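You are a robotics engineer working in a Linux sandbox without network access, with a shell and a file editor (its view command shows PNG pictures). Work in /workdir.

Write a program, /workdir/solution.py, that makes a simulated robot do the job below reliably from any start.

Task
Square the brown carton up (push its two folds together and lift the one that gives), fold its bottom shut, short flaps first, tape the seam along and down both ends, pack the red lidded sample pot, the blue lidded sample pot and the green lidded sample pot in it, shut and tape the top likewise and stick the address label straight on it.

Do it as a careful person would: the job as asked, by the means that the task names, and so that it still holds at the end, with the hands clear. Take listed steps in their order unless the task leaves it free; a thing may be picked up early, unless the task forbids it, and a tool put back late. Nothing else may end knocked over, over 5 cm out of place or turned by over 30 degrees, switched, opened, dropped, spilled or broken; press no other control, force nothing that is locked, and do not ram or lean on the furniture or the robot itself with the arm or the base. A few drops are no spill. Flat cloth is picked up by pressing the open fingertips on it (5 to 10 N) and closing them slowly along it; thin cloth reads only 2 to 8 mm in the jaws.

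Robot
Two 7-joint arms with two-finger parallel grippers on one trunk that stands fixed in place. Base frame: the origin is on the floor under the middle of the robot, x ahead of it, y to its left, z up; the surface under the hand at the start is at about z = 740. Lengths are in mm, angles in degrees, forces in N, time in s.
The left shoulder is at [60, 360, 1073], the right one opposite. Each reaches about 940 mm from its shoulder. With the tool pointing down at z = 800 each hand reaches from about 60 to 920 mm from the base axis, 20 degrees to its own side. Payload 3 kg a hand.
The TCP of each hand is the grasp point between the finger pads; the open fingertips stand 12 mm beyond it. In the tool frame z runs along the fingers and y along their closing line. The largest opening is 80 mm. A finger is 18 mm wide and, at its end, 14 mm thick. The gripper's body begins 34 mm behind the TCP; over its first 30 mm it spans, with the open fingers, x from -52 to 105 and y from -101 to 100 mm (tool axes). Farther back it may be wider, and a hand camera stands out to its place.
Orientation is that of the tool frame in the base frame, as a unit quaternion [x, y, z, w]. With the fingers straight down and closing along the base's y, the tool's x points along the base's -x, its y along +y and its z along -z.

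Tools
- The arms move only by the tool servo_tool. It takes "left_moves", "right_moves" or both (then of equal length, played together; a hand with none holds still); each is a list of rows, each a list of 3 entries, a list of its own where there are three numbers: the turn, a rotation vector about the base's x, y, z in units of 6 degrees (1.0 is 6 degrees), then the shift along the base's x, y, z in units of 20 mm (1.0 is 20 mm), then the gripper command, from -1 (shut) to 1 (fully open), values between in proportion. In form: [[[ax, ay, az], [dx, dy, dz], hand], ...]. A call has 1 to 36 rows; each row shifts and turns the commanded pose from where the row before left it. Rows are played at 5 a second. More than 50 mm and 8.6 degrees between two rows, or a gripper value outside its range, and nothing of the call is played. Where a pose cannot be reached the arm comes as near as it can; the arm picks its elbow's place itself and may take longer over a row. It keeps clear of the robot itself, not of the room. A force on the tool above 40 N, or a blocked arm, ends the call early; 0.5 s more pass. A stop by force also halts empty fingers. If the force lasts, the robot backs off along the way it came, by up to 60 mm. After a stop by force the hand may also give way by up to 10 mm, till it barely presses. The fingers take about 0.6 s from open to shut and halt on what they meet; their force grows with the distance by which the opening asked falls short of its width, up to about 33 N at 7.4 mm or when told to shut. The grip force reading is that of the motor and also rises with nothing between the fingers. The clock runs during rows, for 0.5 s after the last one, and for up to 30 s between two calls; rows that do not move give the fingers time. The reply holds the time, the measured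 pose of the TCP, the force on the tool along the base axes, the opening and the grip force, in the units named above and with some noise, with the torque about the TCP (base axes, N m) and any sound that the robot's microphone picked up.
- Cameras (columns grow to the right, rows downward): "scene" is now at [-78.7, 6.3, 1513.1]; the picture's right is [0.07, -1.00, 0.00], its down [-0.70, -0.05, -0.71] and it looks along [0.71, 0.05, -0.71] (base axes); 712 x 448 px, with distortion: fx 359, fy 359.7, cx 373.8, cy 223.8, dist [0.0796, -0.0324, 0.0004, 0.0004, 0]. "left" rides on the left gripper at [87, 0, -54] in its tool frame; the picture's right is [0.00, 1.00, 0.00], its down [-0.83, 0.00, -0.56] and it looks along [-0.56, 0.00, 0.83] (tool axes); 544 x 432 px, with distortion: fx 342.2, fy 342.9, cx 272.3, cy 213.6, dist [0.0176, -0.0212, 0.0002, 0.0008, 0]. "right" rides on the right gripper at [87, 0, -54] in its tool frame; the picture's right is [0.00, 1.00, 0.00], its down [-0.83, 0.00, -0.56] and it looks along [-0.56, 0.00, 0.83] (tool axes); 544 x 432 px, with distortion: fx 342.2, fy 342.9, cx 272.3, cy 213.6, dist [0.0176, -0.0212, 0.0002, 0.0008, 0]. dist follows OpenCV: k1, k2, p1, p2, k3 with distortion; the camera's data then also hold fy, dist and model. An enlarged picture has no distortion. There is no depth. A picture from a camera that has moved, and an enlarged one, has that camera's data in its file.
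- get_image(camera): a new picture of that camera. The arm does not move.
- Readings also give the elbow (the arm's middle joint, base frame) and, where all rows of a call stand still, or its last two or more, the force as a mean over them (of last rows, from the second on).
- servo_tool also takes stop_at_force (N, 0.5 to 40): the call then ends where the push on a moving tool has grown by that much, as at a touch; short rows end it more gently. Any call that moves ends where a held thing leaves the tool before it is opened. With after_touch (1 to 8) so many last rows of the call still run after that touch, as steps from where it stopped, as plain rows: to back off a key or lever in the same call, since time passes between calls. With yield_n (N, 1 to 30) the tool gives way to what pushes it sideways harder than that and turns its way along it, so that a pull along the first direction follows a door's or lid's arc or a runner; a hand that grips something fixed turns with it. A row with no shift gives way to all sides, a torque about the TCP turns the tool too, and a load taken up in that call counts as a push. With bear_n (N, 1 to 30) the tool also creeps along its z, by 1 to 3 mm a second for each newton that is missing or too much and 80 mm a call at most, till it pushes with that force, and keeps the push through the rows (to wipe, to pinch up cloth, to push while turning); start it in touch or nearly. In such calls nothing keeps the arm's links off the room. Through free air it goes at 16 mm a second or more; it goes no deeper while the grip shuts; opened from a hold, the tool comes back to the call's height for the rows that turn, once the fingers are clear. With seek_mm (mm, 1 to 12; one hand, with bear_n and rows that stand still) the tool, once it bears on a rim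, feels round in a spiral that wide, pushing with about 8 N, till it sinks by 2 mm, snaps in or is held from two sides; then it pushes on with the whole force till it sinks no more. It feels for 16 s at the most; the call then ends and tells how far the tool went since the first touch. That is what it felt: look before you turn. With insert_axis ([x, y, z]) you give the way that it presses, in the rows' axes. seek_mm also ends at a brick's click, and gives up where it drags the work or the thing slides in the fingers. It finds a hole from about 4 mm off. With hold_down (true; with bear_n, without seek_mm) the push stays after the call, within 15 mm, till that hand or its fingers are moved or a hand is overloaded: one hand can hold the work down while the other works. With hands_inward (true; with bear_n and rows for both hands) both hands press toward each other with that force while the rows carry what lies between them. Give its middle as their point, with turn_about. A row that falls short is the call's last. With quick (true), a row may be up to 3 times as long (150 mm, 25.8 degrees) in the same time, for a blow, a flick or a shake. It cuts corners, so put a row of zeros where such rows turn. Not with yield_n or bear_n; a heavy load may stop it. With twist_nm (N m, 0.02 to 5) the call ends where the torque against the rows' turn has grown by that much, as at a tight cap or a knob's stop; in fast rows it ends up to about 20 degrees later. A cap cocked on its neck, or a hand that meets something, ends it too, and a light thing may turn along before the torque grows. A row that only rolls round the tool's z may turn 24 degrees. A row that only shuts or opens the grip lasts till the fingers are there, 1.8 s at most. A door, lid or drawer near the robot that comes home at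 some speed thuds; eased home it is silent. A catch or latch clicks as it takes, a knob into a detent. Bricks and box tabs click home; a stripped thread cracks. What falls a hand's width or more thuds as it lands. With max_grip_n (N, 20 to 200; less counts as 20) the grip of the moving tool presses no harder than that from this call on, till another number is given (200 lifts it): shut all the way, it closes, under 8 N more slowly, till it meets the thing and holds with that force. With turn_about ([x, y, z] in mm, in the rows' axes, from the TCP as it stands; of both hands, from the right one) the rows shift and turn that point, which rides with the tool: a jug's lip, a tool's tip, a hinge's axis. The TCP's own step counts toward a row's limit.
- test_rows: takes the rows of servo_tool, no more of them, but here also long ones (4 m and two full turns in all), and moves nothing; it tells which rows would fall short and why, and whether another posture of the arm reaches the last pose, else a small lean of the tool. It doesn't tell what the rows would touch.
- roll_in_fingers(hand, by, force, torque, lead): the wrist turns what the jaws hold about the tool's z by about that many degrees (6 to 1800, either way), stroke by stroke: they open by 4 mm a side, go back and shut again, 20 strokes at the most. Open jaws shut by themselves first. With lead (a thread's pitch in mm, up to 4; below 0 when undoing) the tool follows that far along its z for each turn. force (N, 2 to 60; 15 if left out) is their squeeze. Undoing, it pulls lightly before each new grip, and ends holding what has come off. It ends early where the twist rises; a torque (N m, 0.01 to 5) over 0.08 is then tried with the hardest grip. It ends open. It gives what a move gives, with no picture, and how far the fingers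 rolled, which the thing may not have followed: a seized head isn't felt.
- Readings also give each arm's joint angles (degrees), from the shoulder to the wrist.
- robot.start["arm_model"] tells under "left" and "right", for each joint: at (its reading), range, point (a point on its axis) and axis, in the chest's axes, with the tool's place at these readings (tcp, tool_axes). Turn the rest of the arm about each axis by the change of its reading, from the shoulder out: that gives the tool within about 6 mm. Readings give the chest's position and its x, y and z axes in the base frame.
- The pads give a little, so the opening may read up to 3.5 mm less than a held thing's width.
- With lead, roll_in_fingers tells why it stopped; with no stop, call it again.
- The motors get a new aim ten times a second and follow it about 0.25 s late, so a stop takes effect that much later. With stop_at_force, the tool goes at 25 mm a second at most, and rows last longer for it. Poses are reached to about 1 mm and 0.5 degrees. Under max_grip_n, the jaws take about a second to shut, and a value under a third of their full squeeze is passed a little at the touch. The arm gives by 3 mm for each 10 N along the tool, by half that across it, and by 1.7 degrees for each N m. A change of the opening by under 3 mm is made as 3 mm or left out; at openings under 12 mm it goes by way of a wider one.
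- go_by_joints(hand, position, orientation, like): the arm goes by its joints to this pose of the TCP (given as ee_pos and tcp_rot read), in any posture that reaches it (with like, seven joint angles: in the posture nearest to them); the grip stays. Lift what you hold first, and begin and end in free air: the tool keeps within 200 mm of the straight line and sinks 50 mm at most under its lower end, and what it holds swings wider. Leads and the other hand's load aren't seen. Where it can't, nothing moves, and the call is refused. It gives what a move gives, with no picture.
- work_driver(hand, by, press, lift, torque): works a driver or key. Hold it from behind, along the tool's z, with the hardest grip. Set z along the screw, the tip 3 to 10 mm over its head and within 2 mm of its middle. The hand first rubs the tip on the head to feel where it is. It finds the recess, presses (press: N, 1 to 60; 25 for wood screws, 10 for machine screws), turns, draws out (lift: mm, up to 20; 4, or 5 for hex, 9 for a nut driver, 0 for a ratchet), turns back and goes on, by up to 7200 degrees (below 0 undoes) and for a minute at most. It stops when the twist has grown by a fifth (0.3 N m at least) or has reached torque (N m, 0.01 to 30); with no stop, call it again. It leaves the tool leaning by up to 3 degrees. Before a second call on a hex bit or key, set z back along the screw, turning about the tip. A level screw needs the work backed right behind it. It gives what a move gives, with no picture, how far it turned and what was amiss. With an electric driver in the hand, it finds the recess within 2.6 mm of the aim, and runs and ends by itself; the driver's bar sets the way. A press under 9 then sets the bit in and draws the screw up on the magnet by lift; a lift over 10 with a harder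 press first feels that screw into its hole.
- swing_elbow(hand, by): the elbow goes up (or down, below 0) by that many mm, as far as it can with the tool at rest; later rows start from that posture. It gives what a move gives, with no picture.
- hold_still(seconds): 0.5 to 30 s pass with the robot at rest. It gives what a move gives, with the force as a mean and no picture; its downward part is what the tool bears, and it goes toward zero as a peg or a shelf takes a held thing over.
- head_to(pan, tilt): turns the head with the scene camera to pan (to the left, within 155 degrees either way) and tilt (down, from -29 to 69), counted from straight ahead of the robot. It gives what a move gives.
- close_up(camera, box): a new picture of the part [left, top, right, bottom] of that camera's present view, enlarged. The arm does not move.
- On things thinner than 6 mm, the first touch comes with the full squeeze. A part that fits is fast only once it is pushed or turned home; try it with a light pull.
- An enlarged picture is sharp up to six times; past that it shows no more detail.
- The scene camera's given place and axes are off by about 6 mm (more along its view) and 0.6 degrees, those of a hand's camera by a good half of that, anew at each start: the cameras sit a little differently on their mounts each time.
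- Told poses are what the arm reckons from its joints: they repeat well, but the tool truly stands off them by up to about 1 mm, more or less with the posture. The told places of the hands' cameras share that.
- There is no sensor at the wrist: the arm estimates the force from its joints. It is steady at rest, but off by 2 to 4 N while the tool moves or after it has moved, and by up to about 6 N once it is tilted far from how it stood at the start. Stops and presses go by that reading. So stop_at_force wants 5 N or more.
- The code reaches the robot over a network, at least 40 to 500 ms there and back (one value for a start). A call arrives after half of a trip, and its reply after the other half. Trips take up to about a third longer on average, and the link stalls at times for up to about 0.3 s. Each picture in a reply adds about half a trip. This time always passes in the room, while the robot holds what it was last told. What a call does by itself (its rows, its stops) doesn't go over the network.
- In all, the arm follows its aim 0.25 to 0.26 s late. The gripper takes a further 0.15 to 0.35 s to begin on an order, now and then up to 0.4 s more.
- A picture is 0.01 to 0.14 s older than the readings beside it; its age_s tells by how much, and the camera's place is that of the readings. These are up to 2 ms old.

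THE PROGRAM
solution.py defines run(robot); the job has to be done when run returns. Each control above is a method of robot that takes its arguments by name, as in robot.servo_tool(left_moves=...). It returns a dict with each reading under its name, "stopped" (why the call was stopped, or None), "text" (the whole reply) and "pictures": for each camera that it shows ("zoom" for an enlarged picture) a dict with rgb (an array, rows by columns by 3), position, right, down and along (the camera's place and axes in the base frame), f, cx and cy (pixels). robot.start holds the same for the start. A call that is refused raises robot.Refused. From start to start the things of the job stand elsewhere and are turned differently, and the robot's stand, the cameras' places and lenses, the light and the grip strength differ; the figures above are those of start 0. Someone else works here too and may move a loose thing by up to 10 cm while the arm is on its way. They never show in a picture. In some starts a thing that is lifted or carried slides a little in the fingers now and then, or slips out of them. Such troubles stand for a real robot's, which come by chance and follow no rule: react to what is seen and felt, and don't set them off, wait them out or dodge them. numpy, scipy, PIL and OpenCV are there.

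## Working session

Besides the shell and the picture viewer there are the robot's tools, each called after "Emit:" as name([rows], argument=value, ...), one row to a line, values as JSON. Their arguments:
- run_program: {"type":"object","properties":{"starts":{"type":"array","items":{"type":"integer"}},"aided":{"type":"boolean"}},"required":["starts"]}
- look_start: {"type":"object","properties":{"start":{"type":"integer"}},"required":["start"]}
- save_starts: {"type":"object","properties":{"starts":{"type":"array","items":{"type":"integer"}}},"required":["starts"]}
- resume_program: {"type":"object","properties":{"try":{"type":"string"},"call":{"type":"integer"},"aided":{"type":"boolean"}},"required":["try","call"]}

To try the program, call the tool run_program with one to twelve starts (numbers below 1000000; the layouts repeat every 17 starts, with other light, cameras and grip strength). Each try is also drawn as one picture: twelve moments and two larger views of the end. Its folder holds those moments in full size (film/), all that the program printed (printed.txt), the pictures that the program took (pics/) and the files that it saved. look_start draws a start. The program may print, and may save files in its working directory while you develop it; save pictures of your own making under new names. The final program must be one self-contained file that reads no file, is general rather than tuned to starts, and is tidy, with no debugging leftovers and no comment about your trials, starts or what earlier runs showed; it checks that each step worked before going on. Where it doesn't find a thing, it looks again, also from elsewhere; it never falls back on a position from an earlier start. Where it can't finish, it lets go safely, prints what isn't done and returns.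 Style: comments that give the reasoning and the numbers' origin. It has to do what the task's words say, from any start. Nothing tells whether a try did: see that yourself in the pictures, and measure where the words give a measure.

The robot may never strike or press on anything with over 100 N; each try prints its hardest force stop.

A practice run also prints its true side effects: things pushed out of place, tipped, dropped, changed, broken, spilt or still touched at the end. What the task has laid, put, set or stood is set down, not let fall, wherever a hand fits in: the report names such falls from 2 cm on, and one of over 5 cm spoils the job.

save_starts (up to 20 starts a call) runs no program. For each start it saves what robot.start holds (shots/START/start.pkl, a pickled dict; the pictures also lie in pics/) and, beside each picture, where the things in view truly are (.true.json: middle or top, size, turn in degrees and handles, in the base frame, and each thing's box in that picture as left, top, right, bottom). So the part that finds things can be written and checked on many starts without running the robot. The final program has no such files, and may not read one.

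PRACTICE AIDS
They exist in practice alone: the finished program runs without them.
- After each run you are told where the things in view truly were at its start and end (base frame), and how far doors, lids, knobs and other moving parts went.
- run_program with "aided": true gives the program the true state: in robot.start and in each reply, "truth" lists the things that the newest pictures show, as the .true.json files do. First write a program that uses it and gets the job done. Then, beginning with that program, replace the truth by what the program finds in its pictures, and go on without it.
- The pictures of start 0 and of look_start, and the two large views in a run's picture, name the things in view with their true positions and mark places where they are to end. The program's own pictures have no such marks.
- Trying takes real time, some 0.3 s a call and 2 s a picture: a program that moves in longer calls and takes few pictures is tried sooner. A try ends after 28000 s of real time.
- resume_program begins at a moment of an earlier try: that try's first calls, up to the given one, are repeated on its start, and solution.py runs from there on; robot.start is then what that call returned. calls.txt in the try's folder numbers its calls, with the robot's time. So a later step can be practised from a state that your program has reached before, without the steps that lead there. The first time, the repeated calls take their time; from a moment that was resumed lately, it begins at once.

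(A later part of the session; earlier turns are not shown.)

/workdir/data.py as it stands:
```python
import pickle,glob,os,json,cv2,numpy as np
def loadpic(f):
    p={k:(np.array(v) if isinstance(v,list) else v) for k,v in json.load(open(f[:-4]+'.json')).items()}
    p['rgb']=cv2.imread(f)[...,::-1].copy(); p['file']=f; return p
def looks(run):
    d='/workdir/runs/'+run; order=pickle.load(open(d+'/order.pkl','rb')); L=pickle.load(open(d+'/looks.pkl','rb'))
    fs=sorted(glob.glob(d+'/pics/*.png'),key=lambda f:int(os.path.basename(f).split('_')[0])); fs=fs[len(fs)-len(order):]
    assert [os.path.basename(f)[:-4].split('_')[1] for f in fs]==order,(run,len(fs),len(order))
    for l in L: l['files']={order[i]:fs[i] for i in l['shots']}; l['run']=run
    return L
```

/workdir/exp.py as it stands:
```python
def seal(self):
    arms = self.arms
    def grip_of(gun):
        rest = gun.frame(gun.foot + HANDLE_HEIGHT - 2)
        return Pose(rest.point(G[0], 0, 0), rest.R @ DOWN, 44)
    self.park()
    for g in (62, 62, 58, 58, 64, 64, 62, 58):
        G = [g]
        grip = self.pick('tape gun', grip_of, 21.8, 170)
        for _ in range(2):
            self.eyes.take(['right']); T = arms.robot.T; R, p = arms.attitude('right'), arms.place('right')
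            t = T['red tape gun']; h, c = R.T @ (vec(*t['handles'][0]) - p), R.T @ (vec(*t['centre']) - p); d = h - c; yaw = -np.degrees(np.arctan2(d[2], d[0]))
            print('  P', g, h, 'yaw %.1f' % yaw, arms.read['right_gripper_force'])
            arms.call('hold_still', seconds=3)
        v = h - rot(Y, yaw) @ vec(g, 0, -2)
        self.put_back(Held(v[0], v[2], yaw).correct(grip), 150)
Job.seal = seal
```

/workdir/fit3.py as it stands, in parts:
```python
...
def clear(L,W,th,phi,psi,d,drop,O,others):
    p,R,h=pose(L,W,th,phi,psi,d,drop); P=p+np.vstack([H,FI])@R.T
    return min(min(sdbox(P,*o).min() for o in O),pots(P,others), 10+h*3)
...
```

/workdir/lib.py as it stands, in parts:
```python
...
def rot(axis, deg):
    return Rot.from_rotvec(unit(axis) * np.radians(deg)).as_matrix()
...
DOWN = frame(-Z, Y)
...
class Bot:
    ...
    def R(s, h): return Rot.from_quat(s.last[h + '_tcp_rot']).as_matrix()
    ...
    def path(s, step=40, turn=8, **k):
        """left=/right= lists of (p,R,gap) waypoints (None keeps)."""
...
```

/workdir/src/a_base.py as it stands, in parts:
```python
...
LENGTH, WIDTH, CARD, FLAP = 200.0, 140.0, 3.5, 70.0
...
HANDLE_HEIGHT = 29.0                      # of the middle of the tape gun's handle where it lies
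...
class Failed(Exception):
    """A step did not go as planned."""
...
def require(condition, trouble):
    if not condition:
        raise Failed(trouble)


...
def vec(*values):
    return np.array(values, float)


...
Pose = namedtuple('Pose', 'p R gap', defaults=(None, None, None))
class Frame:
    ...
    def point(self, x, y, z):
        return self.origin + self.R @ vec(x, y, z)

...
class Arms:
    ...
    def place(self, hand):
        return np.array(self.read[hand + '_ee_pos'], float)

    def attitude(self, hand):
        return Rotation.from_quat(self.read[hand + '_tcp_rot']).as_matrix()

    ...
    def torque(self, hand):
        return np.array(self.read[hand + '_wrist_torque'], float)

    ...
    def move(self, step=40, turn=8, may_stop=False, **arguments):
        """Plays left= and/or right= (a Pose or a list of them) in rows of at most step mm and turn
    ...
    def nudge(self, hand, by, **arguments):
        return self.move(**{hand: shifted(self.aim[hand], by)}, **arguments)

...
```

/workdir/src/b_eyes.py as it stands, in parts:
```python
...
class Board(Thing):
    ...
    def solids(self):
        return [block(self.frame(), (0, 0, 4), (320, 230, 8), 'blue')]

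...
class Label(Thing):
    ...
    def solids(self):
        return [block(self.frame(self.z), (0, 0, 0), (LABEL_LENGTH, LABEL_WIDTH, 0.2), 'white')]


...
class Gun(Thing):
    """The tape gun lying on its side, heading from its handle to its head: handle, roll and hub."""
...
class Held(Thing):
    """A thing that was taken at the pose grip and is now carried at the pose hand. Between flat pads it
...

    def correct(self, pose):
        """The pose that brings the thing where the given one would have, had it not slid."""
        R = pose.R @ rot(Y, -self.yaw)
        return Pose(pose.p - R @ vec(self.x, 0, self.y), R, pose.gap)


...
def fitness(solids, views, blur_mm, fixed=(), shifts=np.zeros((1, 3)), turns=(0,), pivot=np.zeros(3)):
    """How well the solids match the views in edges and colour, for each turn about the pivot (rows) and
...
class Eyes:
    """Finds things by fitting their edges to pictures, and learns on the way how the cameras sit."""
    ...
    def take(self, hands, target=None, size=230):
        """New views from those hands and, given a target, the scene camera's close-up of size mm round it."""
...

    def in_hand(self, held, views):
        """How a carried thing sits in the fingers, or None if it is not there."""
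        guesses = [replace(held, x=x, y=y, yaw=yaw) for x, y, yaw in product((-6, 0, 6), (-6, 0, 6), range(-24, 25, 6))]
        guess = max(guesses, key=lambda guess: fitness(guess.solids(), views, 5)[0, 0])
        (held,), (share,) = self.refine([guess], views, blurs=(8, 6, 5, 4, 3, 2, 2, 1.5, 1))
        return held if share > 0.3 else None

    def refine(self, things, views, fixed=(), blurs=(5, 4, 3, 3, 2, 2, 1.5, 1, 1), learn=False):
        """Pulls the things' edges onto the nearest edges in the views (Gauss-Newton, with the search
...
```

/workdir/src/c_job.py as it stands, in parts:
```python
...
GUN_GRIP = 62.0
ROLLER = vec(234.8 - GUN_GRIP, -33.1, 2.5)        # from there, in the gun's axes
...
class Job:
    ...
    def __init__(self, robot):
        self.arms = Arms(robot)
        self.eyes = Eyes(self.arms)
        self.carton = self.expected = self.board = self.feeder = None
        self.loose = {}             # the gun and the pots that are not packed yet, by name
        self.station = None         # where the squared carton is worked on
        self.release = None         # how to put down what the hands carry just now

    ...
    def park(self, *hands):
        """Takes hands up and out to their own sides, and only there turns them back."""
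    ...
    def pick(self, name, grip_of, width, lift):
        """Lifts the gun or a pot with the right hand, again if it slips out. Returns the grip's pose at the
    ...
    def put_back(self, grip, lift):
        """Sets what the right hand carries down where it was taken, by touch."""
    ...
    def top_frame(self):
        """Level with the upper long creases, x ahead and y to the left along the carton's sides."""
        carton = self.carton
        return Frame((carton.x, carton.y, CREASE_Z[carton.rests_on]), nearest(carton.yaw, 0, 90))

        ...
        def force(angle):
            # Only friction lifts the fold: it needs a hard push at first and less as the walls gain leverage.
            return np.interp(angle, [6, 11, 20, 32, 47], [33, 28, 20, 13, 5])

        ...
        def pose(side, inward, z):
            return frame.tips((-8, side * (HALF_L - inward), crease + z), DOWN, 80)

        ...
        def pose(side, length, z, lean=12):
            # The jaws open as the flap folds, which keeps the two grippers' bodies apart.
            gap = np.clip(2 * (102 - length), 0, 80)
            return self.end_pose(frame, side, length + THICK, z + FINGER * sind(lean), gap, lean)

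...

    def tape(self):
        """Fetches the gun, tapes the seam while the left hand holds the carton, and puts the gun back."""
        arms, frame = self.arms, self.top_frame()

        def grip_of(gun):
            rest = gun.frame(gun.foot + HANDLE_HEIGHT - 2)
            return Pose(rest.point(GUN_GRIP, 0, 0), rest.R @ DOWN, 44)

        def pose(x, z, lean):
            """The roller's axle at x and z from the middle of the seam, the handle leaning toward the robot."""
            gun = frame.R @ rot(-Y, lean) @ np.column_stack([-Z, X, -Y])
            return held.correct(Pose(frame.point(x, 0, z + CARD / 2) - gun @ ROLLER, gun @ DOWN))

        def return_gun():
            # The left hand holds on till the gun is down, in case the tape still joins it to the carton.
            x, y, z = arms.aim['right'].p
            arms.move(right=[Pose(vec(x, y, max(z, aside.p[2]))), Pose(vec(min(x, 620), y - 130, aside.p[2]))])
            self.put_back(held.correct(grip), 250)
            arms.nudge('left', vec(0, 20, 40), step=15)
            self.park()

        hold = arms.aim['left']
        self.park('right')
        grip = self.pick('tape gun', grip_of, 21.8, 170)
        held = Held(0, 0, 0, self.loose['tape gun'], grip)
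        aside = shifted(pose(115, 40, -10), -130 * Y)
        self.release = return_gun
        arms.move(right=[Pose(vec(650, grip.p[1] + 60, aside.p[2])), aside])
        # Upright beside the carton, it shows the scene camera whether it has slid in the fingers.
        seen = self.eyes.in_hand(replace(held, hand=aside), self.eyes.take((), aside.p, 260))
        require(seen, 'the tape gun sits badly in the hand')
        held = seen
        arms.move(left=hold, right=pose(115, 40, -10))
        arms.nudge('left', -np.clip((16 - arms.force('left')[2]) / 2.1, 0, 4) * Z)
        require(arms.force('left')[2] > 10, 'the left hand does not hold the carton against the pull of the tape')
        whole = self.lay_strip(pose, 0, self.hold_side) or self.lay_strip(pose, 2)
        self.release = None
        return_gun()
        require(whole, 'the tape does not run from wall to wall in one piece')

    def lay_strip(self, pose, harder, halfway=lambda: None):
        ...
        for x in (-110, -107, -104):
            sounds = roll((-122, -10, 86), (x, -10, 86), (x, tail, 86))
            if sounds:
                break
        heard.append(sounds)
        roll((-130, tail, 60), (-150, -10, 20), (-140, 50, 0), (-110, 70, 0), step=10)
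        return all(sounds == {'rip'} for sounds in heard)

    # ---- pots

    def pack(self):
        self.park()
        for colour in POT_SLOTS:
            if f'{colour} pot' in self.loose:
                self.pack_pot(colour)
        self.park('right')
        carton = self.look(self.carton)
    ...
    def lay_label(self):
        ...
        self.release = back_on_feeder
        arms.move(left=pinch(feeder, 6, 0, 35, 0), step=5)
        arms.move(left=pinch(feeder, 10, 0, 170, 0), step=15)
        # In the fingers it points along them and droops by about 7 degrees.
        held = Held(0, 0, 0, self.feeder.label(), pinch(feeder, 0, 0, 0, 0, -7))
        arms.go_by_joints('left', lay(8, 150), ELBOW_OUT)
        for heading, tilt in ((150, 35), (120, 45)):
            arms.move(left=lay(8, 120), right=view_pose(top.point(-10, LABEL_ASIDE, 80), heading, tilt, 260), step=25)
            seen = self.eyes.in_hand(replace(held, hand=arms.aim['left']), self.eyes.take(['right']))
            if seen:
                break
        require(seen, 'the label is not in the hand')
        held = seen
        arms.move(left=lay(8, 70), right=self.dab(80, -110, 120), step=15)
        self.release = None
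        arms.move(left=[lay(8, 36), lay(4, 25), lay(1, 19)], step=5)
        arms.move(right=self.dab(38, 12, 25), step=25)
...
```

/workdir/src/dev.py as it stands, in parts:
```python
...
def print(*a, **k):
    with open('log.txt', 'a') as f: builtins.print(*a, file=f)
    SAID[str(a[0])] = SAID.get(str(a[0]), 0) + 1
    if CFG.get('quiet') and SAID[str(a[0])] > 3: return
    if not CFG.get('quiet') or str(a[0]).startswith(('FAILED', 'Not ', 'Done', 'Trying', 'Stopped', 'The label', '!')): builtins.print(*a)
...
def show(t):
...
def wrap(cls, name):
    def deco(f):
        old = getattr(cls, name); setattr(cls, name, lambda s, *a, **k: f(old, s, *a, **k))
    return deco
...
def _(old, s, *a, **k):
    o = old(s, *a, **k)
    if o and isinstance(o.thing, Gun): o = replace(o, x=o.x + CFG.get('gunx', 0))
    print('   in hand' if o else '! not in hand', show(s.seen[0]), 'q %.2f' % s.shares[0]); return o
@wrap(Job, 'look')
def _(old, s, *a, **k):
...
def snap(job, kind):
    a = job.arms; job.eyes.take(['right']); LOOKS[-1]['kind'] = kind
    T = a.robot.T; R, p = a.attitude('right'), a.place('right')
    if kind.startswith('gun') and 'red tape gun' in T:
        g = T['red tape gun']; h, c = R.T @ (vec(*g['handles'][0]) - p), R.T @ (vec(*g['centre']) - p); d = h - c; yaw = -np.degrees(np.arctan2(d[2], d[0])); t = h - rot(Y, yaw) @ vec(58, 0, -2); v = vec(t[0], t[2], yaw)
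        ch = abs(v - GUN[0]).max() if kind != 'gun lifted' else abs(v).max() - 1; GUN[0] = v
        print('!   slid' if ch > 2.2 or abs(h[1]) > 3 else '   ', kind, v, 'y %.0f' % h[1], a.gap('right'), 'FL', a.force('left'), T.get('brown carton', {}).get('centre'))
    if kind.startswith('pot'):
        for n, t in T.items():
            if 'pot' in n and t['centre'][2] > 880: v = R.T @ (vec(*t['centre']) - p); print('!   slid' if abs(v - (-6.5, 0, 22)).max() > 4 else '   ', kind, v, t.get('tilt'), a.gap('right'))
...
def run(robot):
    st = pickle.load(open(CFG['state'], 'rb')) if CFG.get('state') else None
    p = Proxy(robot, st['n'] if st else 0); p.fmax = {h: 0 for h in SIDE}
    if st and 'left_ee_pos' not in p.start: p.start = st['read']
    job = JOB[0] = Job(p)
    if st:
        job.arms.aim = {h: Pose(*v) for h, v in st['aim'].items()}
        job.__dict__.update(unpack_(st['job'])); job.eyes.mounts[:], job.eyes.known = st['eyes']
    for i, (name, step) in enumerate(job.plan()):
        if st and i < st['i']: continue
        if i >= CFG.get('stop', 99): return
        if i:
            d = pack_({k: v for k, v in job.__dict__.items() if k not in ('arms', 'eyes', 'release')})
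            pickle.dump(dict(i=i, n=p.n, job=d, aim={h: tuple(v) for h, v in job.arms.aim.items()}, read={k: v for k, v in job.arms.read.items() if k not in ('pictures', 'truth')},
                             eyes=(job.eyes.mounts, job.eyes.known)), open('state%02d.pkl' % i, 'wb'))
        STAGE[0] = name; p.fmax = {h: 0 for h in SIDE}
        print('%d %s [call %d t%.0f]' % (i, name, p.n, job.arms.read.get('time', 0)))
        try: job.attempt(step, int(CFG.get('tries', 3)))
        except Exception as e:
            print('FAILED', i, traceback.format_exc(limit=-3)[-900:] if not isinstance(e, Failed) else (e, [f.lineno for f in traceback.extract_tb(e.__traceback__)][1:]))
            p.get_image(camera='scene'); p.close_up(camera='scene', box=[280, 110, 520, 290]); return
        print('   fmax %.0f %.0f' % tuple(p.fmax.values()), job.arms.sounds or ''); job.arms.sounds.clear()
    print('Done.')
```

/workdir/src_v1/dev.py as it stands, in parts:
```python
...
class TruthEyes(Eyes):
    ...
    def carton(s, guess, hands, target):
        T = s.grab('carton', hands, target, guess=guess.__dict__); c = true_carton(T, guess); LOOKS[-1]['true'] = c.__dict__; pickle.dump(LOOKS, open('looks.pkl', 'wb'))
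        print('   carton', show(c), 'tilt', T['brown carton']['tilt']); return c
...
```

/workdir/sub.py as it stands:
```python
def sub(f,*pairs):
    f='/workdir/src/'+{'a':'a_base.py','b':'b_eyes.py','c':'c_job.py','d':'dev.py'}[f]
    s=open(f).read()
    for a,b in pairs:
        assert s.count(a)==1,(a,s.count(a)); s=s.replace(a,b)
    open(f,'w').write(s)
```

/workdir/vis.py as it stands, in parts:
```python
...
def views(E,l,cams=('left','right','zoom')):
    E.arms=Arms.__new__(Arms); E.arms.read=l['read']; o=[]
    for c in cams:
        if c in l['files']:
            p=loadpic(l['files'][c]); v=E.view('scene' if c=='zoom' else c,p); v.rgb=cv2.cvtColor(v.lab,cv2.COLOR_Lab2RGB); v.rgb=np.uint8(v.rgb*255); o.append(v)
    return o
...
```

```bash
cd /workdir && grep "  P\|!\|find\|heard" runs/098_start18/log.txt | cut -c1-150
```

```text
   find approach tape gun [ 602.4 -357.8 -5.9] err [-0.6 0.2 0.1] q 0.84 best 0.67
  P 62 [61.1  0.2 -2.8] yaw 0.3 20.4
  P 62 [61.   0.1 -2.8] yaw 0.4 20.1
   find approach tape gun [ 602. -358.3 -5.9] err [-1. -0.3 0.1] q 0.84 best 0.68
  P 62 [60.7 -0.3 17. ] yaw 0.0 19.9
  P 62 [60.7 -0.5 16.9] yaw 0.0 19.7
   find approach tape gun [ 600.2 -358.5 -5.8] err [-0.8 0.5 0.2] q 0.83 best 0.67
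  P 58 [56.2  0.3 -2.9] yaw -0.3 20.6
  P 58 [56.1 -0.1 -2.6] yaw 0.4 20.0
   find approach tape gun [ 599. -358.3 -6.2] err [-1. -0.3 -0.2] q 0.85 best 0.67
  P 58 [57.9 -0.3 -3.2] yaw 0.1 20.0
  P 58 [57.9 -0.4 -2.6] yaw -0.5 20.4
   find approach tape gun [ 598.4 -358.5 -6.2] err [-0.6 -0.5 -0.2] q 0.85 best 0.71
  P 64 [62.2  0.2 -3.6] yaw -0.2 20.1
  P 64 [63.1  0.2 -2.5] yaw -0.7 19.9
   find approach tape gun [ 597.6 -358.2 -6.4] err [-0.4 -0.2 -0.4] q 0.81 best 0.70
  P 64 [62.1 -0.3 -2.9] yaw -0.1 20.2
  P 64 [62.2 -0.4 -2.8] yaw 0.0 19.9
   find approach tape gun [ 596. -358.1 -6.3] err [-1. -0.1 -0.3] q 0.85 best 0.70
  P 62 [61.4  0.3 -2.5] yaw -0.4 19.5
  P 62 [61.4  0.3 -2.7] yaw 0.2 20.8
   find approach tape gun [ 595.7 -357.5 -6.7] err [-1.3 0.5 0.3] q 0.84 best 0.67
  P 58 [56.7  0.1 -3.6] yaw 0.1 20.3
  P 58 [56.9  0.  -3.6] yaw 0.1 20.5
```

```bash
cd /workdir && python3 - <<'P'
import re
s=open('src/c_job.py').read()
a=s.index('    def tape(self):'); b=s.index('    # ---- pots')
new='''    def tape(self):
        """Tapes the seam while the left hand holds the carton, a second time if the first strip is in doubt."""
        arms, hold = self.arms, self.arms.aim['left']
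        self.fetch_gun()
        arms.move(left=hold, right=self.gun_pose(115, 40, -10))
        arms.nudge('left', -np.clip((16 - arms.force('left')[2]) / 2.1, 0, 4) * Z)
        require(arms.force('left')[2] > 10, 'the left hand does not hold the carton against the pull of the tape')
        for halfway in (self.hold_side, lambda: None):
            whole = self.lay_strip(halfway)
            if self.inspect_gun() < 12 and whole:       # half of what the tape laps over each flap
                break
        else:
            raise Failed('the tape does not run along the seam from wall to wall in one piece')
        self.return_gun()
        arms.nudge('left', vec(0, 20, 40), step=15)
        self.park()

    def gun_pose(self, x, z, lean, y=0.0):
        """The roller's axle at x, y and z from the middle of the seam, the handle leaning toward the robot."""
        frame = self.top_frame()
        gun = frame.R @ rot(-Y, lean) @ np.column_stack([-Z, X, -Y])
        return self.gun.correct(Pose(frame.point(x, y, z + CARD / 2) - gun @ ROLLER, gun @ DOWN))

    def fetch_gun(self):
        def grip_of(gun):
            rest = gun.frame(gun.foot + HANDLE_HEIGHT - 2)
            return Pose(rest.point(GUN_GRIP, 0, 0), rest.R @ DOWN, 44)

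        for _ in range(3):
            self.park('right')
            grip = self.pick('tape gun', grip_of, 21.8, 170)
            self.gun, self.release = Held(0, 0, 0, self.loose['tape gun'], grip), self.return_gun
            self.arms.move(right=Pose(vec(650, grip.p[1] + 60, self.gun_pose(0, 40, 0).p[2])), step=20)
            self.inspect_gun()
            if self.gun.y < 10:         # else too little of the pads is left on the handle
                return
            self.return_gun()
        raise Failed('the tape gun does not stay in the fingers')

    def inspect_gun(self):
        """Upright beside the carton, the gun shows the scene camera how it sits in the fingers. Returns how
        far the roller has slid across the seam since the last time."""
        before, aside = self.gun_pose(0, 0, 0), self.gun_pose(115, 40, -10, -130)
        self.arms.move(right=aside, step=25)
        seen = self.eyes.in_hand(replace(self.gun, hand=aside), self.eyes.take((), aside.p, 260), 24)
        require(seen, 'the tape gun sits badly in the hand')
        slid = seen.carry(before, DOWN.T @ ROLLER) - self.gun.carry(before, DOWN.T @ ROLLER)
        self.gun = seen
        return abs(slid @ self.top_frame().R[:, 1])

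    def return_gun(self):
        arms, high = self.arms, self.gun_pose(0, 40, 0).p[2]
        x, y, z = arms.aim['right'].p
        arms.move(right=[Pose(vec(x, y, max(z, high))), Pose(vec(min(x, 620), self.carton.y - 200, high))])
        self.put_back(self.gun.correct(self.gun.grip), 250)

    def lay_strip(self, halfway):
        """Rolls one strip up the far wall, along the seam and down the near wall, and pulls it off there.
        Returns whether it was heard to run off the roll (a rip every 30 mm) all the way and to part only then.

        The roller touches a wall with its axle at x = 116 and the top at z = 12.5. Across the gun, wrist and
        jaws give by about 1.5 mm a newton, along it by 0.5, so these figures press the tape on with about 7 N.
        The roller turns about 8 mm short of the walls' middle, where the tails of the other seam begin."""
        arms, tail = self.arms, -42

        def roll(*points, step=5):
            arms.sounds.clear()
            arms.move(right=[self.gun_pose(*point) for point in points], step=step, turn=4)
            return set(arms.sounds)

        for x in (106, 102, 98):
            roll((126, 30, -15), (126, tail, -15), step=20)
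            free = arms.torque('right')[1]
            far = roll((x, tail, -15), (x, -12, -15), (125, -8, -15))
            if 'rip' in far:
                break
        require('rip' in far, 'the tape does not take on the far wall')
        # The jaws cannot force the roller over an edge, so it goes round through the air and draws the tape
        # after it. Held back at the far edge it would twist the wrist by -0.8 N m, against +0.4 on the top.
        top = roll((124, 10, -15), (113, 19, -15), (101, 19, -15), (99, 9, -15), (85, 9, -15))
        require(arms.torque('right')[1] > free - 0.2, 'the tape gun is caught at the far edge')
        top |= roll((30, 9, -10))
        halfway()
        top |= roll((-50, 9, 0), (-90, 9, 0), (-100, 10, 0))
        # On the near wall the gun lies level and pushes lengthwise: a push across it would add to the
        # leverage of its own weight and pry weak jaws open.
        top |= roll((-112, 13, 0), (-122, 6, 20), (-124, -10, 86))
        for x in (-110, -107, -104):
            near = roll((-122, -10, 86), (x, -10, 86), (x, tail, 86))
            if near:
                break
        roll((-130, tail, 60), (-150, -10, 20), (-140, 50, 0), (-110, 70, 0), step=10)
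        return far == top == near == {'rip'}

'''
open('src/c_job.py','w').write(s[:a]+new+s[b:])
from sub import sub
sub('c',("""        self.station = None  ""","""        self.gun = None             # how the tape gun sits in the right hand
        self.station = None  """),
("self.eyes.in_hand(replace(held, hand=arms.aim['left']), self.eyes.take(['right']))","self.eyes.in_hand(replace(held, hand=arms.aim['left']), self.eyes.take(['right']), 6)"))
sub('b',('''    def in_hand(self, held, views):
        """How a carried thing sits in the fingers, or None if it is not there."""
        guesses = [replace(held, x=x, y=y, yaw=yaw) for x, y, yaw in product((-6, 0, 6), (-6, 0, 6), range(-24, 25, 6))]
''','''    def in_hand(self, held, views, depth):
        """How a carried thing sits in the fingers, which hold it to that depth, or None if it is not there."""
        slides = product(range(-12, 13, 6), range(-6, depth + 1, 6), range(-24, 25, 6))
        guesses = [replace(held, x=x, y=y, yaw=yaw) for x, y, yaw in slides]
'''),
('''    def correct(self, pose):
''','''    def carry(self, pose, point):
        """Where the hand at that pose carries a point of the thing, given in the tool's axes at the grip."""
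        return pose.p + pose.R @ (vec(self.x, 0, self.y) + rot(Y, self.yaw) @ point)

    def correct(self, pose):
'''))
P
python3 - <<'P'
s=open('/workdir/mk').read()
a=s.index('SNAPS='); b=s.index('\n',a)
s=s[:a]+"""SNAPS={"grip), self.return_gun":'gun lifted',"self.arms.move(right=aside, step=25)":'gun aside','top |= roll((30, 9, -10))':'gun mid','Pose(R=frame.R @ tilted @ R)])':'pot held'}"""+s[b:]
open('/workdir/mk','w').write(s)
s=open('/workdir/src/dev.py').read()
s=s.replace("vec(58, 0, -2)","vec(GUN_GRIP, 0, -2)").replace("if k not in ('arms', 'eyes', 'release')","if k not in ('arms', 'eyes', 'release', 'gun')")
s=s.replace("@wrap(Job, 'look')","""@wrap(Job, 'inspect_gun')
def _(old, s):
    o = old(s); print('!   roller moved' if o > 7 else '    roller moved', '%.1f' % o); return o
@wrap(Job, 'look')""")
open('/workdir/src/dev.py','w').write(s)
P
./mk quiet; cat vis.py | head -30; cat lib.py | head -40
```

```text
from data import *
exec(open('/workdir/src/a_base.py').read()+open('/workdir/src/b_eyes.py').read())
np.set_printoptions(precision=1, suppress=True, linewidth=200)
def views(E,l,cams=('left','right','zoom')):
    E.arms=Arms.__new__(Arms); E.arms.read=l['read']; o=[]
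    for c in cams:
        if c in l['files']:
            p=loadpic(l['files'][c]); v=E.view('scene' if c=='zoom' else c,p); v.rgb=cv2.cvtColor(v.lab,cv2.COLOR_Lab2RGB); v.rgb=np.uint8(v.rgb*255); o.append(v)
    return o
def tcarton(t):
    if 'flaps' not in t: return Carton(**t)
    f=(90,)*4 if t['rests_on']=='end' else t['flaps']
    return Carton(t['x'],t['y'],t['yaw'],t['rests_on'],t['shear'],*f)
def tthings(T):
    o={}
    if 'sample board' in T: b=T['sample board']; o['board']=Board(*b['centre'][:2],b['yaw']+90)
    if 'address label' in T: b=T['address label']; o['label']=Feeder(*b['centre'][:2],b['yaw']+90)
    if 'red tape gun' in T: b=T['red tape gun']; o['gun']=Gun(*b['handles'][0][:2],b['yaw'])
    for c in('red','blue','green'):
        if c+' lidded sample pot' in T: o[c]=Pot(*T[c+' lidded sample pot']['centre'][:2],0,c)
    return o
def draw(v,things,k=2,crop=True,sp=2.5):
    im=cv2.resize(v.rgb[...,::-1],None,fx=k,fy=k,interpolation=cv2.INTER_CUBIC); al=[]
    S=sum([t.solids() for t in things],[])
    for t in things:
        s=t.solids(); p,w=Marks(s,sp).on(s); p=p[v.shows(p,S)]; px=v.project(p); px=px[v.inside(px)]; al.append(px)
        for u in (px+.5)*k-.5: cv2.circle(im,(int(u[0]*8),int(u[1]*8)),5,(255,0,255),-1,cv2.LINE_AA,3)
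    al=np.concatenate(al)
    if crop and len(al): a=np.maximum(al.min(0)-12,0).astype(int)*k; b=(al.max(0)+12).astype(int)*k; im=im[a[1]:b[1],a[0]:b[0]]
    return im
import numpy as np, cv2
from scipy.spatial.transform import Rotation as Rot, Slerp
np.set_printoptions(precision=1, suppress=True, linewidth=200)
A = lambda *v: np.array(v, float)
def unit(v):
    v = np.asarray(v, float); return v / np.linalg.norm(v)
def frame(z, y):
    z = unit(z); y = unit(np.asarray(y, float) - z * np.dot(y, z))
    return np.column_stack([np.cross(y, z), y, z])
def framex(z, x):
    return frame(z, np.cross(z, x))
def rot(axis, deg):
    return Rot.from_rotvec(unit(axis) * np.radians(deg)).as_matrix()
def rotvec(R): return np.degrees(Rot.from_matrix(R).as_rotvec())
def cosd(a): return np.cos(np.radians(a))
def sind(a): return np.sin(np.radians(a))
X, Y, Z = np.eye(3)
DOWN = frame(-Z, Y)
HANDS = ('left', 'right')
def proj(pic, P):
    d = np.asarray(P, float) - pic['position']
    z = d @ pic['along']; x = d @ pic['right'] / z; y = d @ pic['down'] / z
    k = pic.get('dist')
    if k is not None:
        r2 = x*x + y*y; f = 1 + k[0]*r2 + k[1]*r2**2 + k[4]*r2**3
        x, y = x*f + 2*k[2]*x*y + k[3]*(r2+2*x*x), y*f + k[2]*(r2+2*y*y) + 2*k[3]*x*y
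    return np.stack([pic['cx'] + pic['f']*x, pic['cy'] + pic.get('fy', pic['f'])*y], -1)
CAM_P = A(87, 0, -54); CAM_A = unit([-0.56, 0, 0.83])
def look_pose(target, R, dist):
    return np.asarray(target, float) - R @ (CAM_P + CAM_A * dist)

class Bot:
    def __init__(s, robot):
        s.r = robot; s.last = robot.start; s.T = {}
        if 'left_ee_pos' not in s.last: s.last = robot.hold_still(seconds=0.5)
        s.g = {h: (float(np.clip(s.last[h + '_finger_gap'], 0, 80)) if s.last[h+'_gripper_force'] < 5 else 0.) for h in HANDS}
        s.cmd = {h: (s.pos(h), s.R(h)) for h in HANDS}
        s.note(robot.start)
    def note(s, r):
        if r.get('truth'):
```

```bash
cd /workdir && cat > t11.py <<'P'
from vis import *
import time,random
from multiprocessing import Pool
DOWNm=DOWN
def one(run):
    out=[]
    try: L=looks(run)
    except Exception as e: return []
    for i,l in enumerate(L):
        if l['who'][-1]=='tape' and 'zoom' in l['files'] and L[i-1]['kind']=='gun aside':
            E=Eyes(None); E.mounts[:]=l['mounts']; E.known=l['known']; V=views(E,l,('zoom',))
            gun=Gun(600,-350,0); rest=gun.frame(gun.foot+HANDLE_HEIGHT-2); grip=Pose(rest.point(58,0,0),rest.R@DOWN,44)
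            hand=Pose(E.arms.place('right'),E.arms.attitude('right'),0)
            g=L[i-1]['T'].get('red tape gun')
            if not g: continue
            R,p=hand.R,hand.p; h,c=R.T@(vec(*g['handles'][0])-p),R.T@(vec(*g['centre'])-p); d=h-c; yaw=-np.degrees(np.arctan2(d[2],d[0])); t=h-rot(Y,yaw)@vec(58,0,-2)
            true=Held(t[0],t[2],yaw,gun,grip,hand); ROLLER=DOWN.T@vec(176.8,-33.1,2.5); rt=true.carry(hand,ROLLER)
            row=[]
            for dx,dy,dyaw in((0,0,0),(0,20,0),(-8,12,5),(6,5,-8)):
                fake=Held(dx,dy,dyaw).correct(hand); t0=time.time()
                s=E.in_hand(Held(0,0,0,gun,grip,fake),V,24)
                row.append(R.T@(s.carry(fake,ROLLER)-rt) if s else vec(99,99,99))
            out.append((run,np.array(row)[:,[0,2]].ravel(),time.time()-t0))
    return out
runs=[os.path.basename(d) for d in sorted(glob.glob('runs/0[89]*'))]
with Pool(6) as P:
    for o in P.map(one,runs):
        for r,e,t in o: print(r,e,'%.1fs'%t)
P
python3 t11.py
```

```text
083_start14 [0.5 1.3 0.5 1.3 0.5 1.3 0.5 1.3] 2.1s
083_start14 [-1.   2.5 -0.9  2.5 -0.9  2.5 -1.   2.5] 2.3s
083_start15 [0.1 0.5 0.1 0.5 0.1 0.5 0.1 0.5] 2.1s
083_start15 [-1.1  2.3 -1.1  2.3 -1.1  2.3 -1.1  2.3] 2.1s
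083_start16 [1.  0.9 1.  0.9 0.9 0.9 0.9 0.9] 2.2s
083_start16 [0.5 1.7 0.5 1.7 0.6 1.7 0.5 1.7] 2.1s
083_start3 [ 1.7 -0.2  1.7 -0.2  1.6 -0.2  1.7 -0.2] 2.0s
083_start3 [1.4 2.4 1.4 2.4 1.3 2.4 1.4 2.4] 2.1s
083_start3 [0.7 2.2 0.6 2.2 0.5 2.3 0.7 2.3] 2.6s
083_start6 [0.3 1.6 0.3 1.6 0.3 1.6 0.3 1.6] 1.6s
083_start6 [-0.1  1.9 -0.1  1.8 -0.1  1.8 -0.2  1.9] 1.3s
084_start3 [ 0.8 -1.9  0.9 -1.9  0.8 -1.9  0.9 -1.9] 2.2s
085_start3 [1.2 1.3 1.1 1.3 0.9 1.3 1.2 1.3] 2.4s
086_start3 [ 6.1 -1.2  6.1 -1.2  1.5 -1.3  1.7 -1.3] 2.2s
095_start17 [-0.2  0.2 -0.2  0.2 -0.3  0.2 -0.3  0.3] 2.1s
095_start17 [-0.6  2.4 -0.6  2.3 -0.6  2.3 -0.6  2.4] 2.5s
095_start18 [ 0.9 -2.8  0.9 -2.8  0.9 -2.8  0.9 -2.9] 3.0s
095_start18 [ 1.7 -2.5  1.7 -2.5  1.7 -2.5  1.7 -2.6] 1.6s
095_start18 [ 1.8 -0.9  1.8 -0.9  1.8 -0.9  1.8 -0.9] 0.8s
095_start19 [-0.8  1.7 -0.8  1.7 -0.8  1.7 -0.8  1.7] 2.3s
095_start19 [-0.7  0.6 -0.7  0.6 -0.6  0.6 -0.7  0.6] 2.3s
095_start21 [-0.9 -0.4 -0.9 -0.4 -0.9 -0.4 -1.  -0.4] 2.2s
095_start21 [-1.2  1.1 -1.2  1.1 -1.2  1.  -1.2  1.1] 1.3s
095_start22 [1.5 2.3 1.5 2.3 1.5 2.3 1.5 2.3] 2.2s
095_start22 [ 0.3 -0.2  7.9 -0.4  0.4 -0.3  0.3 -0.3] 2.4s
095_start24 [-0.6  2.4 -0.5  2.4 -0.4  2.4 -0.6  2.4] 1.5s
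095_start24 [-0.5  2.  -0.5  2.   0.3  2.  -0.3  2. ] 0.8s
096_start18 [ 2.3 -1.6  2.3 -1.6  2.3 -1.6  2.3 -1.7] 1.8s
```

```bash
cd /workdir && python3 - <<'P'
from sub import sub
sub('b',('''        guesses = [replace(held, x=x, y=y, yaw=yaw) for x, y, yaw in slides]
        guess = max(guesses, key=lambda guess: fitness(guess.solids(), views, 5)[0, 0])
        (held,), (share,) = self.refine([guess], views, blurs=(8, 6, 5, 4, 3, 2, 2, 1.5, 1))
        return held if share > 0.3 else None
''','''        guesses = sorted((replace(held, x=x, y=y, yaw=yaw) for x, y, yaw in slides),
                         key=lambda guess: fitness(guess.solids(), views, 5)[0, 0])
        fits = [self.refine([guess], views, blurs=(8, 6, 5, 4, 3, 2, 2, 1.5, 1)) for guess in guesses[-5:]]
        (held,), (share,) = max(fits, key=lambda fit: fit[1][0])
        return held if share > 0.3 else None
'''))
s=open('src/dev.py').read()
s=s.replace("print('   in hand' if o else '! not in hand', show(s.seen[0]), 'q %.2f' % s.shares[0])","print('   in hand' if o else '! not in hand', show(o or s.seen[0]), 'q %.2f' % s.shares[0])")
open('src/dev.py','w').write(s)
P
python3 t11.py | awk '{print $1,$2,$3,$4,$5,$6,$7,$8,$9,$10,$11}' | sed -n '12,16p;24,26p'; cat runs/095_start21/log.txt | sed -n '/^8 pack/,/^9 /p' | cut -c1-200;  cat runs/095_start19/log.txt | sed -n '/^8 pack/,/^9 /p' | cut -c1-200
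```

```text
084_start3 [ 0.3 -2. 0.4 -1.9 0.8 -1.9 0.2 -2. ]
085_start3 [0.6 1.4 1.1 1.3 0.9 1.3 1.1 1.3] 2.9s 
086_start3 [ 1.5 -1.3 1.5 -1.3 1.5 -1.3 1.5 -1.3] 3.2s
095_start17 [-0.3 0.2 -0.2 0.2 -0.2 0.2 -0.3 0.3] 2.5s 
095_start17 [-0.8 2.4 -0.8 2.4 -0.6 2.3 -0.8 2.5] 2.9s 
095_start22 [1.5 2.3 1.5 2.3 1.5 2.3 1.5 2.3] 2.8s 
095_start22 [ 0. -0.2 0.1 -0.2 0.4 -0.3 0. -0.2] 2.7s
095_start24 [-0.3 2.4 -0.2 2.4 0. 2.4 -0.3 2.4] 1.6s 
8 pack the pots [call 183 t457]
   find approach red pot [ 577.4 -131.5 0. ] err [0.4 0.5 0. ] q 0.68 best 1.11
   still red pot [ 577.1 -131.7 0. ] err [0.1 0.3 0. ] q 0.66 d 0.4
    pot held [-7.7  0.6 21.8] 22 47.2
   find approach blue pot [ 657.4 -130.3 0. ] err [ 0.4 -0.3 0. ] q 0.65 best 1.06
   still blue pot [ 657. -129.9 0. ] err [0. 0.1 0. ] q 0.72 d 0.6
    pot held [-6.4  0.9 21.3] 20 47.2
   find approach green pot [ 736.8 -128.6 0. ] err [-0.2 0.4 0. ] q 0.60 best 1.09
   still green pot [ 736.8 -128.8 0. ] err [-0.2 0.2 0. ] q 0.65 d 0.2
    pot held [-7.7  0.9 21.4] 17 47.2
   look pack bottom [603.7 95.5 -12.8 92.7 -51.8 -53.9 -63.2 -62.4] err [ 0.2 -0.5 -0.3 0.3 2.7 0.5 0.3 0.2] q 0.52
   find pack red pot [617.4 48.5 0. ] err [-2.6 0.5 0. ] q 0.45 best 1.04
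   find pack blue pot [651.1 93.1 0. ] err [-0.9 -0.9 0. ] q 0.63 best 1.00
   find pack green pot [560.5 104.4 0. ] err [ 0.5 -0.6 0. ] q 0.66 best 1.09
   fmax 3 14 
9 fold the short top flaps [call 233 t552]
8 pack the pots [call 182 t412]
   find approach red pot [ 581.5 -215.1 0. ] err [-0.5 0.9 0. ] q 0.66 best 1.09
   still red pot [ 580.9 -215.4 0. ] err [-1.1 0.6 0. ] q 0.70 d 0.6
!   slid pot held [-10.8  -0.5  21.5] 22 46.8
   find approach blue pot [ 660.7 -219.2 0. ] err [-1.3 0.8 0. ] q 0.66 best 1.07
   still blue pot [ 660.6 -219.4 0. ] err [-1.4 0.6 0. ] q 0.69 d 0.3
    pot held [-8.  -0.  21.5] 21 46.8
   find approach green pot [ 739.3 -223.7 0. ] err [-0.7 1.3 0. ] q 0.61 best 1.10
   still green pot [ 739.1 -223.9 0. ] err [-0.9 1.1 0. ] q 0.69 d 0.3
!   slid pot held [-10.6  -0.7  19.6] 17 46.8
   look pack bottom [606.2 5.8 -5. 92.6 -52.6 -55. -64.2 -63. ] err [-0.3 0.7 -0.4 -0. 1.7 0.4 -1.1 -0.4] q 0.51
   find pack red pot [638.3 -36.8 0. ] err [-0.7 1.2 0. ] q 0.63 best 1.05
   find pack blue pot [657. 16.8 0. ] err [-1. -0.2 0. ] q 0.58 best 0.97
   find pack green pot [562.8 8.4 0. ] err [-0.2 0.4 0. ] q 0.55 best 1.01
   fmax 3 5 
9 fold the short top flaps [call 232 t496]
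```

```bash
cd /workdir && ./mk quiet >/dev/null; A=$(./ln "def pack_pot" | grep -o '^[0-9]*'); echo $A; cat ln; ./mk quiet tries=1 stop=9 forces=0.01 l0=$A l1=$((A+32)) joints from 95:21 8; sed -n "$A,$((A+32))p" solution.py | cut -c1-60 | cat -n | tail -14
```

```text
1492
#!/bin/bash
grep -nF -- "$1" /workdir/solution.py | sed -n "${2:-1}p" | cut -d: -f1
resume 095_start21 call 183
    20	        tilted = rot(Z, heading) @ rot(Y, tilt)
    21	        foot = vec(x, y, drop + POT_RADIUS * abs(sind(tilt))
    22	        foot += rot(Z, heading) @ X * np.sign(tilt) * POT_RA
    23	        at = frame.point(*(foot + tilted @ Z * height)) + (C
    24	        arms.move(right=[Pose(vec(*at[:2], carry), frame.R @
    25	        arms.move(right=Pose(at + 25 * Z), step=20)
    26	        arms.move(right=Pose(at), step=5)
    27	        self.release = None
    28	        arms.move(right=Pose(gap=60))
    29	        del self.loose[name]
    30	        arms.move(right=Pose(vec(*at[:2], carry + 10)), step
    31	
    32	    # ---- label
    33	
```

Emit:
resume_program(try="095_start21", call=183, aided=true)

```text
start 21: the program ran to its end; ended at 559 s after 51 calls; force stops 0; side effects: blue lidded sample pot was let fall 2 cm into its place; picture: runs/099_start21/film.png
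truly, at the start (base frame, mm): brown carton middle [710.0, 177.0, 742.0], turned -90.0 degrees; red lidded sample pot middle [577.0, -132.0, 770.0], turned -89.0 degrees; brown carton inside top [660.0, 176.0, 813.0], turned -90.0 degrees; blue lidded sample pot middle [657.0, -130.0, 770.0], turned -89.0 degrees; green lidded sample pot middle [737.0, -129.0, 770.0], turned -89.0 degrees; address label middle [690.0, 437.0, 823.0], turned -89.0 degrees; red tape gun middle [698.0, -254.0, 777.0], turned 1.0 degrees; brown carton left bottom flap middle [622.0, 206.0, 748.0], turned to 0.0 degrees (shut 90.0, open 0.0); sample board middle [704.0, -214.0, 744.0], turned -89.0 degrees; brown carton right bottom flap middle [623.0, 6.0, 744.0], turned to -0.0 degrees (shut 90.0, open 0.0); brown carton front bottom flap middle [619.0, 176.0, 742.0], turned to 0.0 degrees (shut 90.0, open 0.0); brown carton back bottom flap middle [619.0, 36.0, 751.0], turned to 0.0 degrees (shut 90.0, open 0.0); brown carton left wall middle [710.0, 207.0, 748.0], turned to 2.0 degrees (shut 90.0, open 0.0); brown carton right wall middle [711.0, 6.0, 744.0], turned to 2.0 degrees (shut 90.0, open 0.0); brown carton back wall middle [711.0, 37.0, 751.0], turned to 178.0 degrees (shut 90.0, open 0.0); label feeder middle [723.0, 438.0, 785.0], turned -89.0 degrees
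truly, at the end (base frame, mm): brown carton middle [592.0, 26.0, 797.0], turned 168.0 degrees; red lidded sample pot middle [621.0, 46.0, 768.0], turned -117.0 degrees; brown carton inside top [607.0, 96.0, 748.0], turned 168.0 degrees; blue lidded sample pot middle [660.0, 97.0, 769.0], turned -71.0 degrees; green lidded sample pot middle [561.0, 102.0, 769.0], turned -128.0 degrees; address label middle [690.0, 437.0, 823.0], turned -89.0 degrees; brown carton front top flap middle [585.0, -5.0, 870.0], turned to -62.5 degrees (shut 90.0, open 0.0); brown carton right top flap middle [475.0, 123.0, 870.0], turned to -54.4 degrees (shut 90.0, open 0.0); brown carton back top flap middle [622.0, 199.0, 869.0], turned to -63.5 degrees (shut 90.0, open 0.0); brown carton right wall middle [504.0, 118.0, 797.0], turned to 87.2 degrees (shut 90.0, open 0.0); brown carton back wall middle [616.0, 167.0, 797.0], turned to 92.8 degrees (shut 90.0, open 0.0); brown carton left top flap middle [732.0, 70.0, 870.0], turned to -54.5 degrees (shut 90.0, open 0.0); brown carton left wall middle [703.0, 75.0, 797.0], turned to 87.2 degrees (shut 90.0, open 0.0); brown carton right bottom flap middle [539.0, 112.0, 746.0], turned to 89.8 degrees (shut 90.0, open 0.0); brown carton front bottom flap middle [599.0, 61.0, 742.0], turned to 90.1 degrees (shut 90.0, open 0.0); brown carton back bottom flap middle [608.0, 132.0, 742.0], turned to 90.1 degrees (shut 90.0, open 0.0)
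truly, parts that move: brown carton left bottom flap turns from 90 (shut) to 0 (open) degrees: 0 at the start, 0 to 172 on the way, 89.8 at the end; brown carton right bottom flap turns from 90 (shut) to 0 (open) degrees: -0 at the start, -0 to 172 on the way, 89.8 at the end; brown carton front bottom flap turns from 90 (shut) to 0 (open) degrees: 0 at the start, -0.1 to 90.4 on the way, 90.1 at the end; brown carton back bottom flap turns from 90 (shut) to 0 (open) degrees: 0 at the start, 0 to 90.4 on the way, 90.1 at the end; brown carton left wall turns from 90 (shut) to 0 (open) degrees: 2 at the start, 2 to 135 on the way, 87.2 at the end; brown carton right wall turns from 90 (shut) to 0 (open) degrees: 2 at the start, 2 to 135 on the way, 87.2 at the end; brown carton back wall turns from 90 (shut) to 0 (open) degrees: 178 at the start, 45 to 178 on the way, 92.8 at the end; brown carton left top flap turns from 90 (shut) to 0 (open) degrees: 0 at the start, -107.3 to 1.5 on the way, -54.5 at the end
```

```bash
cd /workdir && grep -v "1515\|915\|'approach'\|'pick'" runs/099_start21/log.txt | cut -c1-140
```

```text
8 pack the pots [call 183 t458]
    F ('pack_pot', 1508) [-0.4, 0.4, 0.4] [0.2, -2.2, 1.1] 79.8 [ 577. -132. 1000.] [] [0.07, 0.0, 0.02] [11.1, 13.3, 19.1, 111.8, -23.4, 67
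   find approach red pot [ 577.7 -131.9 0. ] err [0.7 0.1 0. ] q 0.68 best 1.11
   still red pot [ 577.1 -131.7 0. ] err [0.1 0.3 0. ] q 0.69 d 0.6
    pot held [-6.9  0.7 22. ] 22 47.2
    F ('pack_pot', 1516) [0.1, 0.0, 1.1] [-0.5, -1.1, 0.2] 47.2 [621.  52. 829.] [] [0.08, 0.08, 0.24] [35.5, 53.0, 10.2, 73.5, -35.3, 73.1,
    F ('pack_pot', 1517) [0.3, 0.2, 0.9] [-1.4, -0.8, 1.4] 47.2 [622.  53. 804.] [] [0.07, 0.02, 0.22] [35.8, 55.7, 9.8, 72.5, -35.7, 71.5, 
    F ('pack_pot', 1519) [0.2, 0.1, 0.9] [-1.3, -0.9, 1.9] 60.2 [622.  53. 804.] [] [0.06, 0.01, 0.22] [35.8, 55.7, 9.8, 72.5, -35.6, 71.5, 
    F ('pack_pot', 1521) [0.7, -0.2, 0.9] [-0.6, -1.2, -0.2] 60.2 [621.  53. 989.] [] [0.04, 0.07, 0.03] [35.9, 41.4, 11.2, 70.3, -32.0, 86.
    F ('pack_pot', 1508) [-0.4, 0.8, 1.5] [0.4, -0.8, 1.7] 60.2 [ 657. -131.  999.] [] [0.11, 0.0, 0.07] [9.0, 24.7, 18.6, 95.8, -23.5, 69.8
   find approach blue pot [ 657.1 -130.1 0. ] err [ 0.1 -0.1 0. ] q 0.65 best 1.07
   still blue pot [ 657. -130.2 0. ] err [-0. -0.2 0. ] q 0.70 d 0.1
    pot held [-6.2  0.5 22.6] 21 47.2
    F ('pack_pot', 1516) [0.5, 0.9, 0.7] [-0.8, -2.2, -1.3] 47.2 [643.  89. 829.] [] [0.16, 0.03, 0.17] [30.8, 47.4, 12.1, 87.8, -49.5, 42.3
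    F ('pack_pot', 1517) [0.5, 1.0, 0.7] [-4.7, -3.5, 12.6] 47.2 [642.  91. 812.] [] [0.04, 0.39, 0.06] [31.3, 49.6, 11.8, 86.4, -49.7, 41.9
    F ('pack_pot', 1519) [0.8, -0.1, 1.2] [-1.5, -1.0, 0.3] 60.2 [642.  92. 812.] [] [0.03, -0.1, -0.01] [31.3, 49.7, 11.8, 86.3, -49.6, 42.
    F ('pack_pot', 1521) [0.6, 0.0, 1.3] [-1.0, -2.0, -1.1] 60.2 [643.  89. 989.] [] [0.1, -0.14, 0.11] [27.9, 33.2, 17.2, 88.4, -40.7, 53.7
    F ('pack_pot', 1508) [-1.1, -1.1, 1.1] [1.2, -1.9, 0.1] 60.2 [ 736. -129.  999.] [] [0.08, 0.16, 0.07] [14.5, 40.0, 13.2, 70.7, -25.8, 7
   find approach green pot [ 737. -128.7 0. ] err [0. 0.3 0. ] q 0.61 best 1.10
   still green pot [ 736.8 -128.8 0. ] err [-0.2 0.2 0. ] q 0.66 d 0.2
    pot held [-6.9 -1.2 20.9] 17 47.2
    F ('pack_pot', 1516) [1.2, 1.3, 1.4] [0.6, -1.1, 0.1] 47.2 [570.  92. 828.] [] [0.1, -0.01, 0.0] [27.2, 56.6, 17.1, 67.2, -1.3, 79.3, -1
    F ('pack_pot', 1517) [1.4, 1.3, 1.3] [0.2, -0.8, 0.5] 47.2 [570.  92. 803.] [] [-0.06, 0.01, 0.15] [27.5, 59.1, 16.7, 66.6, -1.6, 77.5, 
    F ('pack_pot', 1519) [1.4, 1.3, 1.3] [0.1, -0.9, 0.9] 60.2 [570.  92. 804.] [] [-0.04, 0.0, 0.13] [27.5, 59.0, 16.7, 66.6, -1.6, 77.6, -
    F ('pack_pot', 1521) [0.7, 1.2, 1.2] [0.4, 0.0, -0.8] 60.2 [570.  93. 988.] [] [0.1, -0.03, 0.13] [26.7, 46.7, 18.6, 60.9, 0.4, 95.1, -8
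   look pack bottom [603.5 96.2 -12.4 92.7 -52.2 -53.6 -63.3 -62.3] err [-0.3 -0.3 -0.2 0.1 2.3 0.8 0.2 0.2] q 0.53
   find pack red pot [617.7 46.2 0. ] err [-3.3 0.2 0. ] q 0.41 best 1.05
   find pack blue pot [659.1 95.8 0. ] err [-0.9 -1.2 0. ] q 0.67 best 1.04
   find pack green pot [560.8 101.5 0. ] err [-0.2 -0.5 0. ] q 0.64 best 1.05
   fmax 2 14 
```

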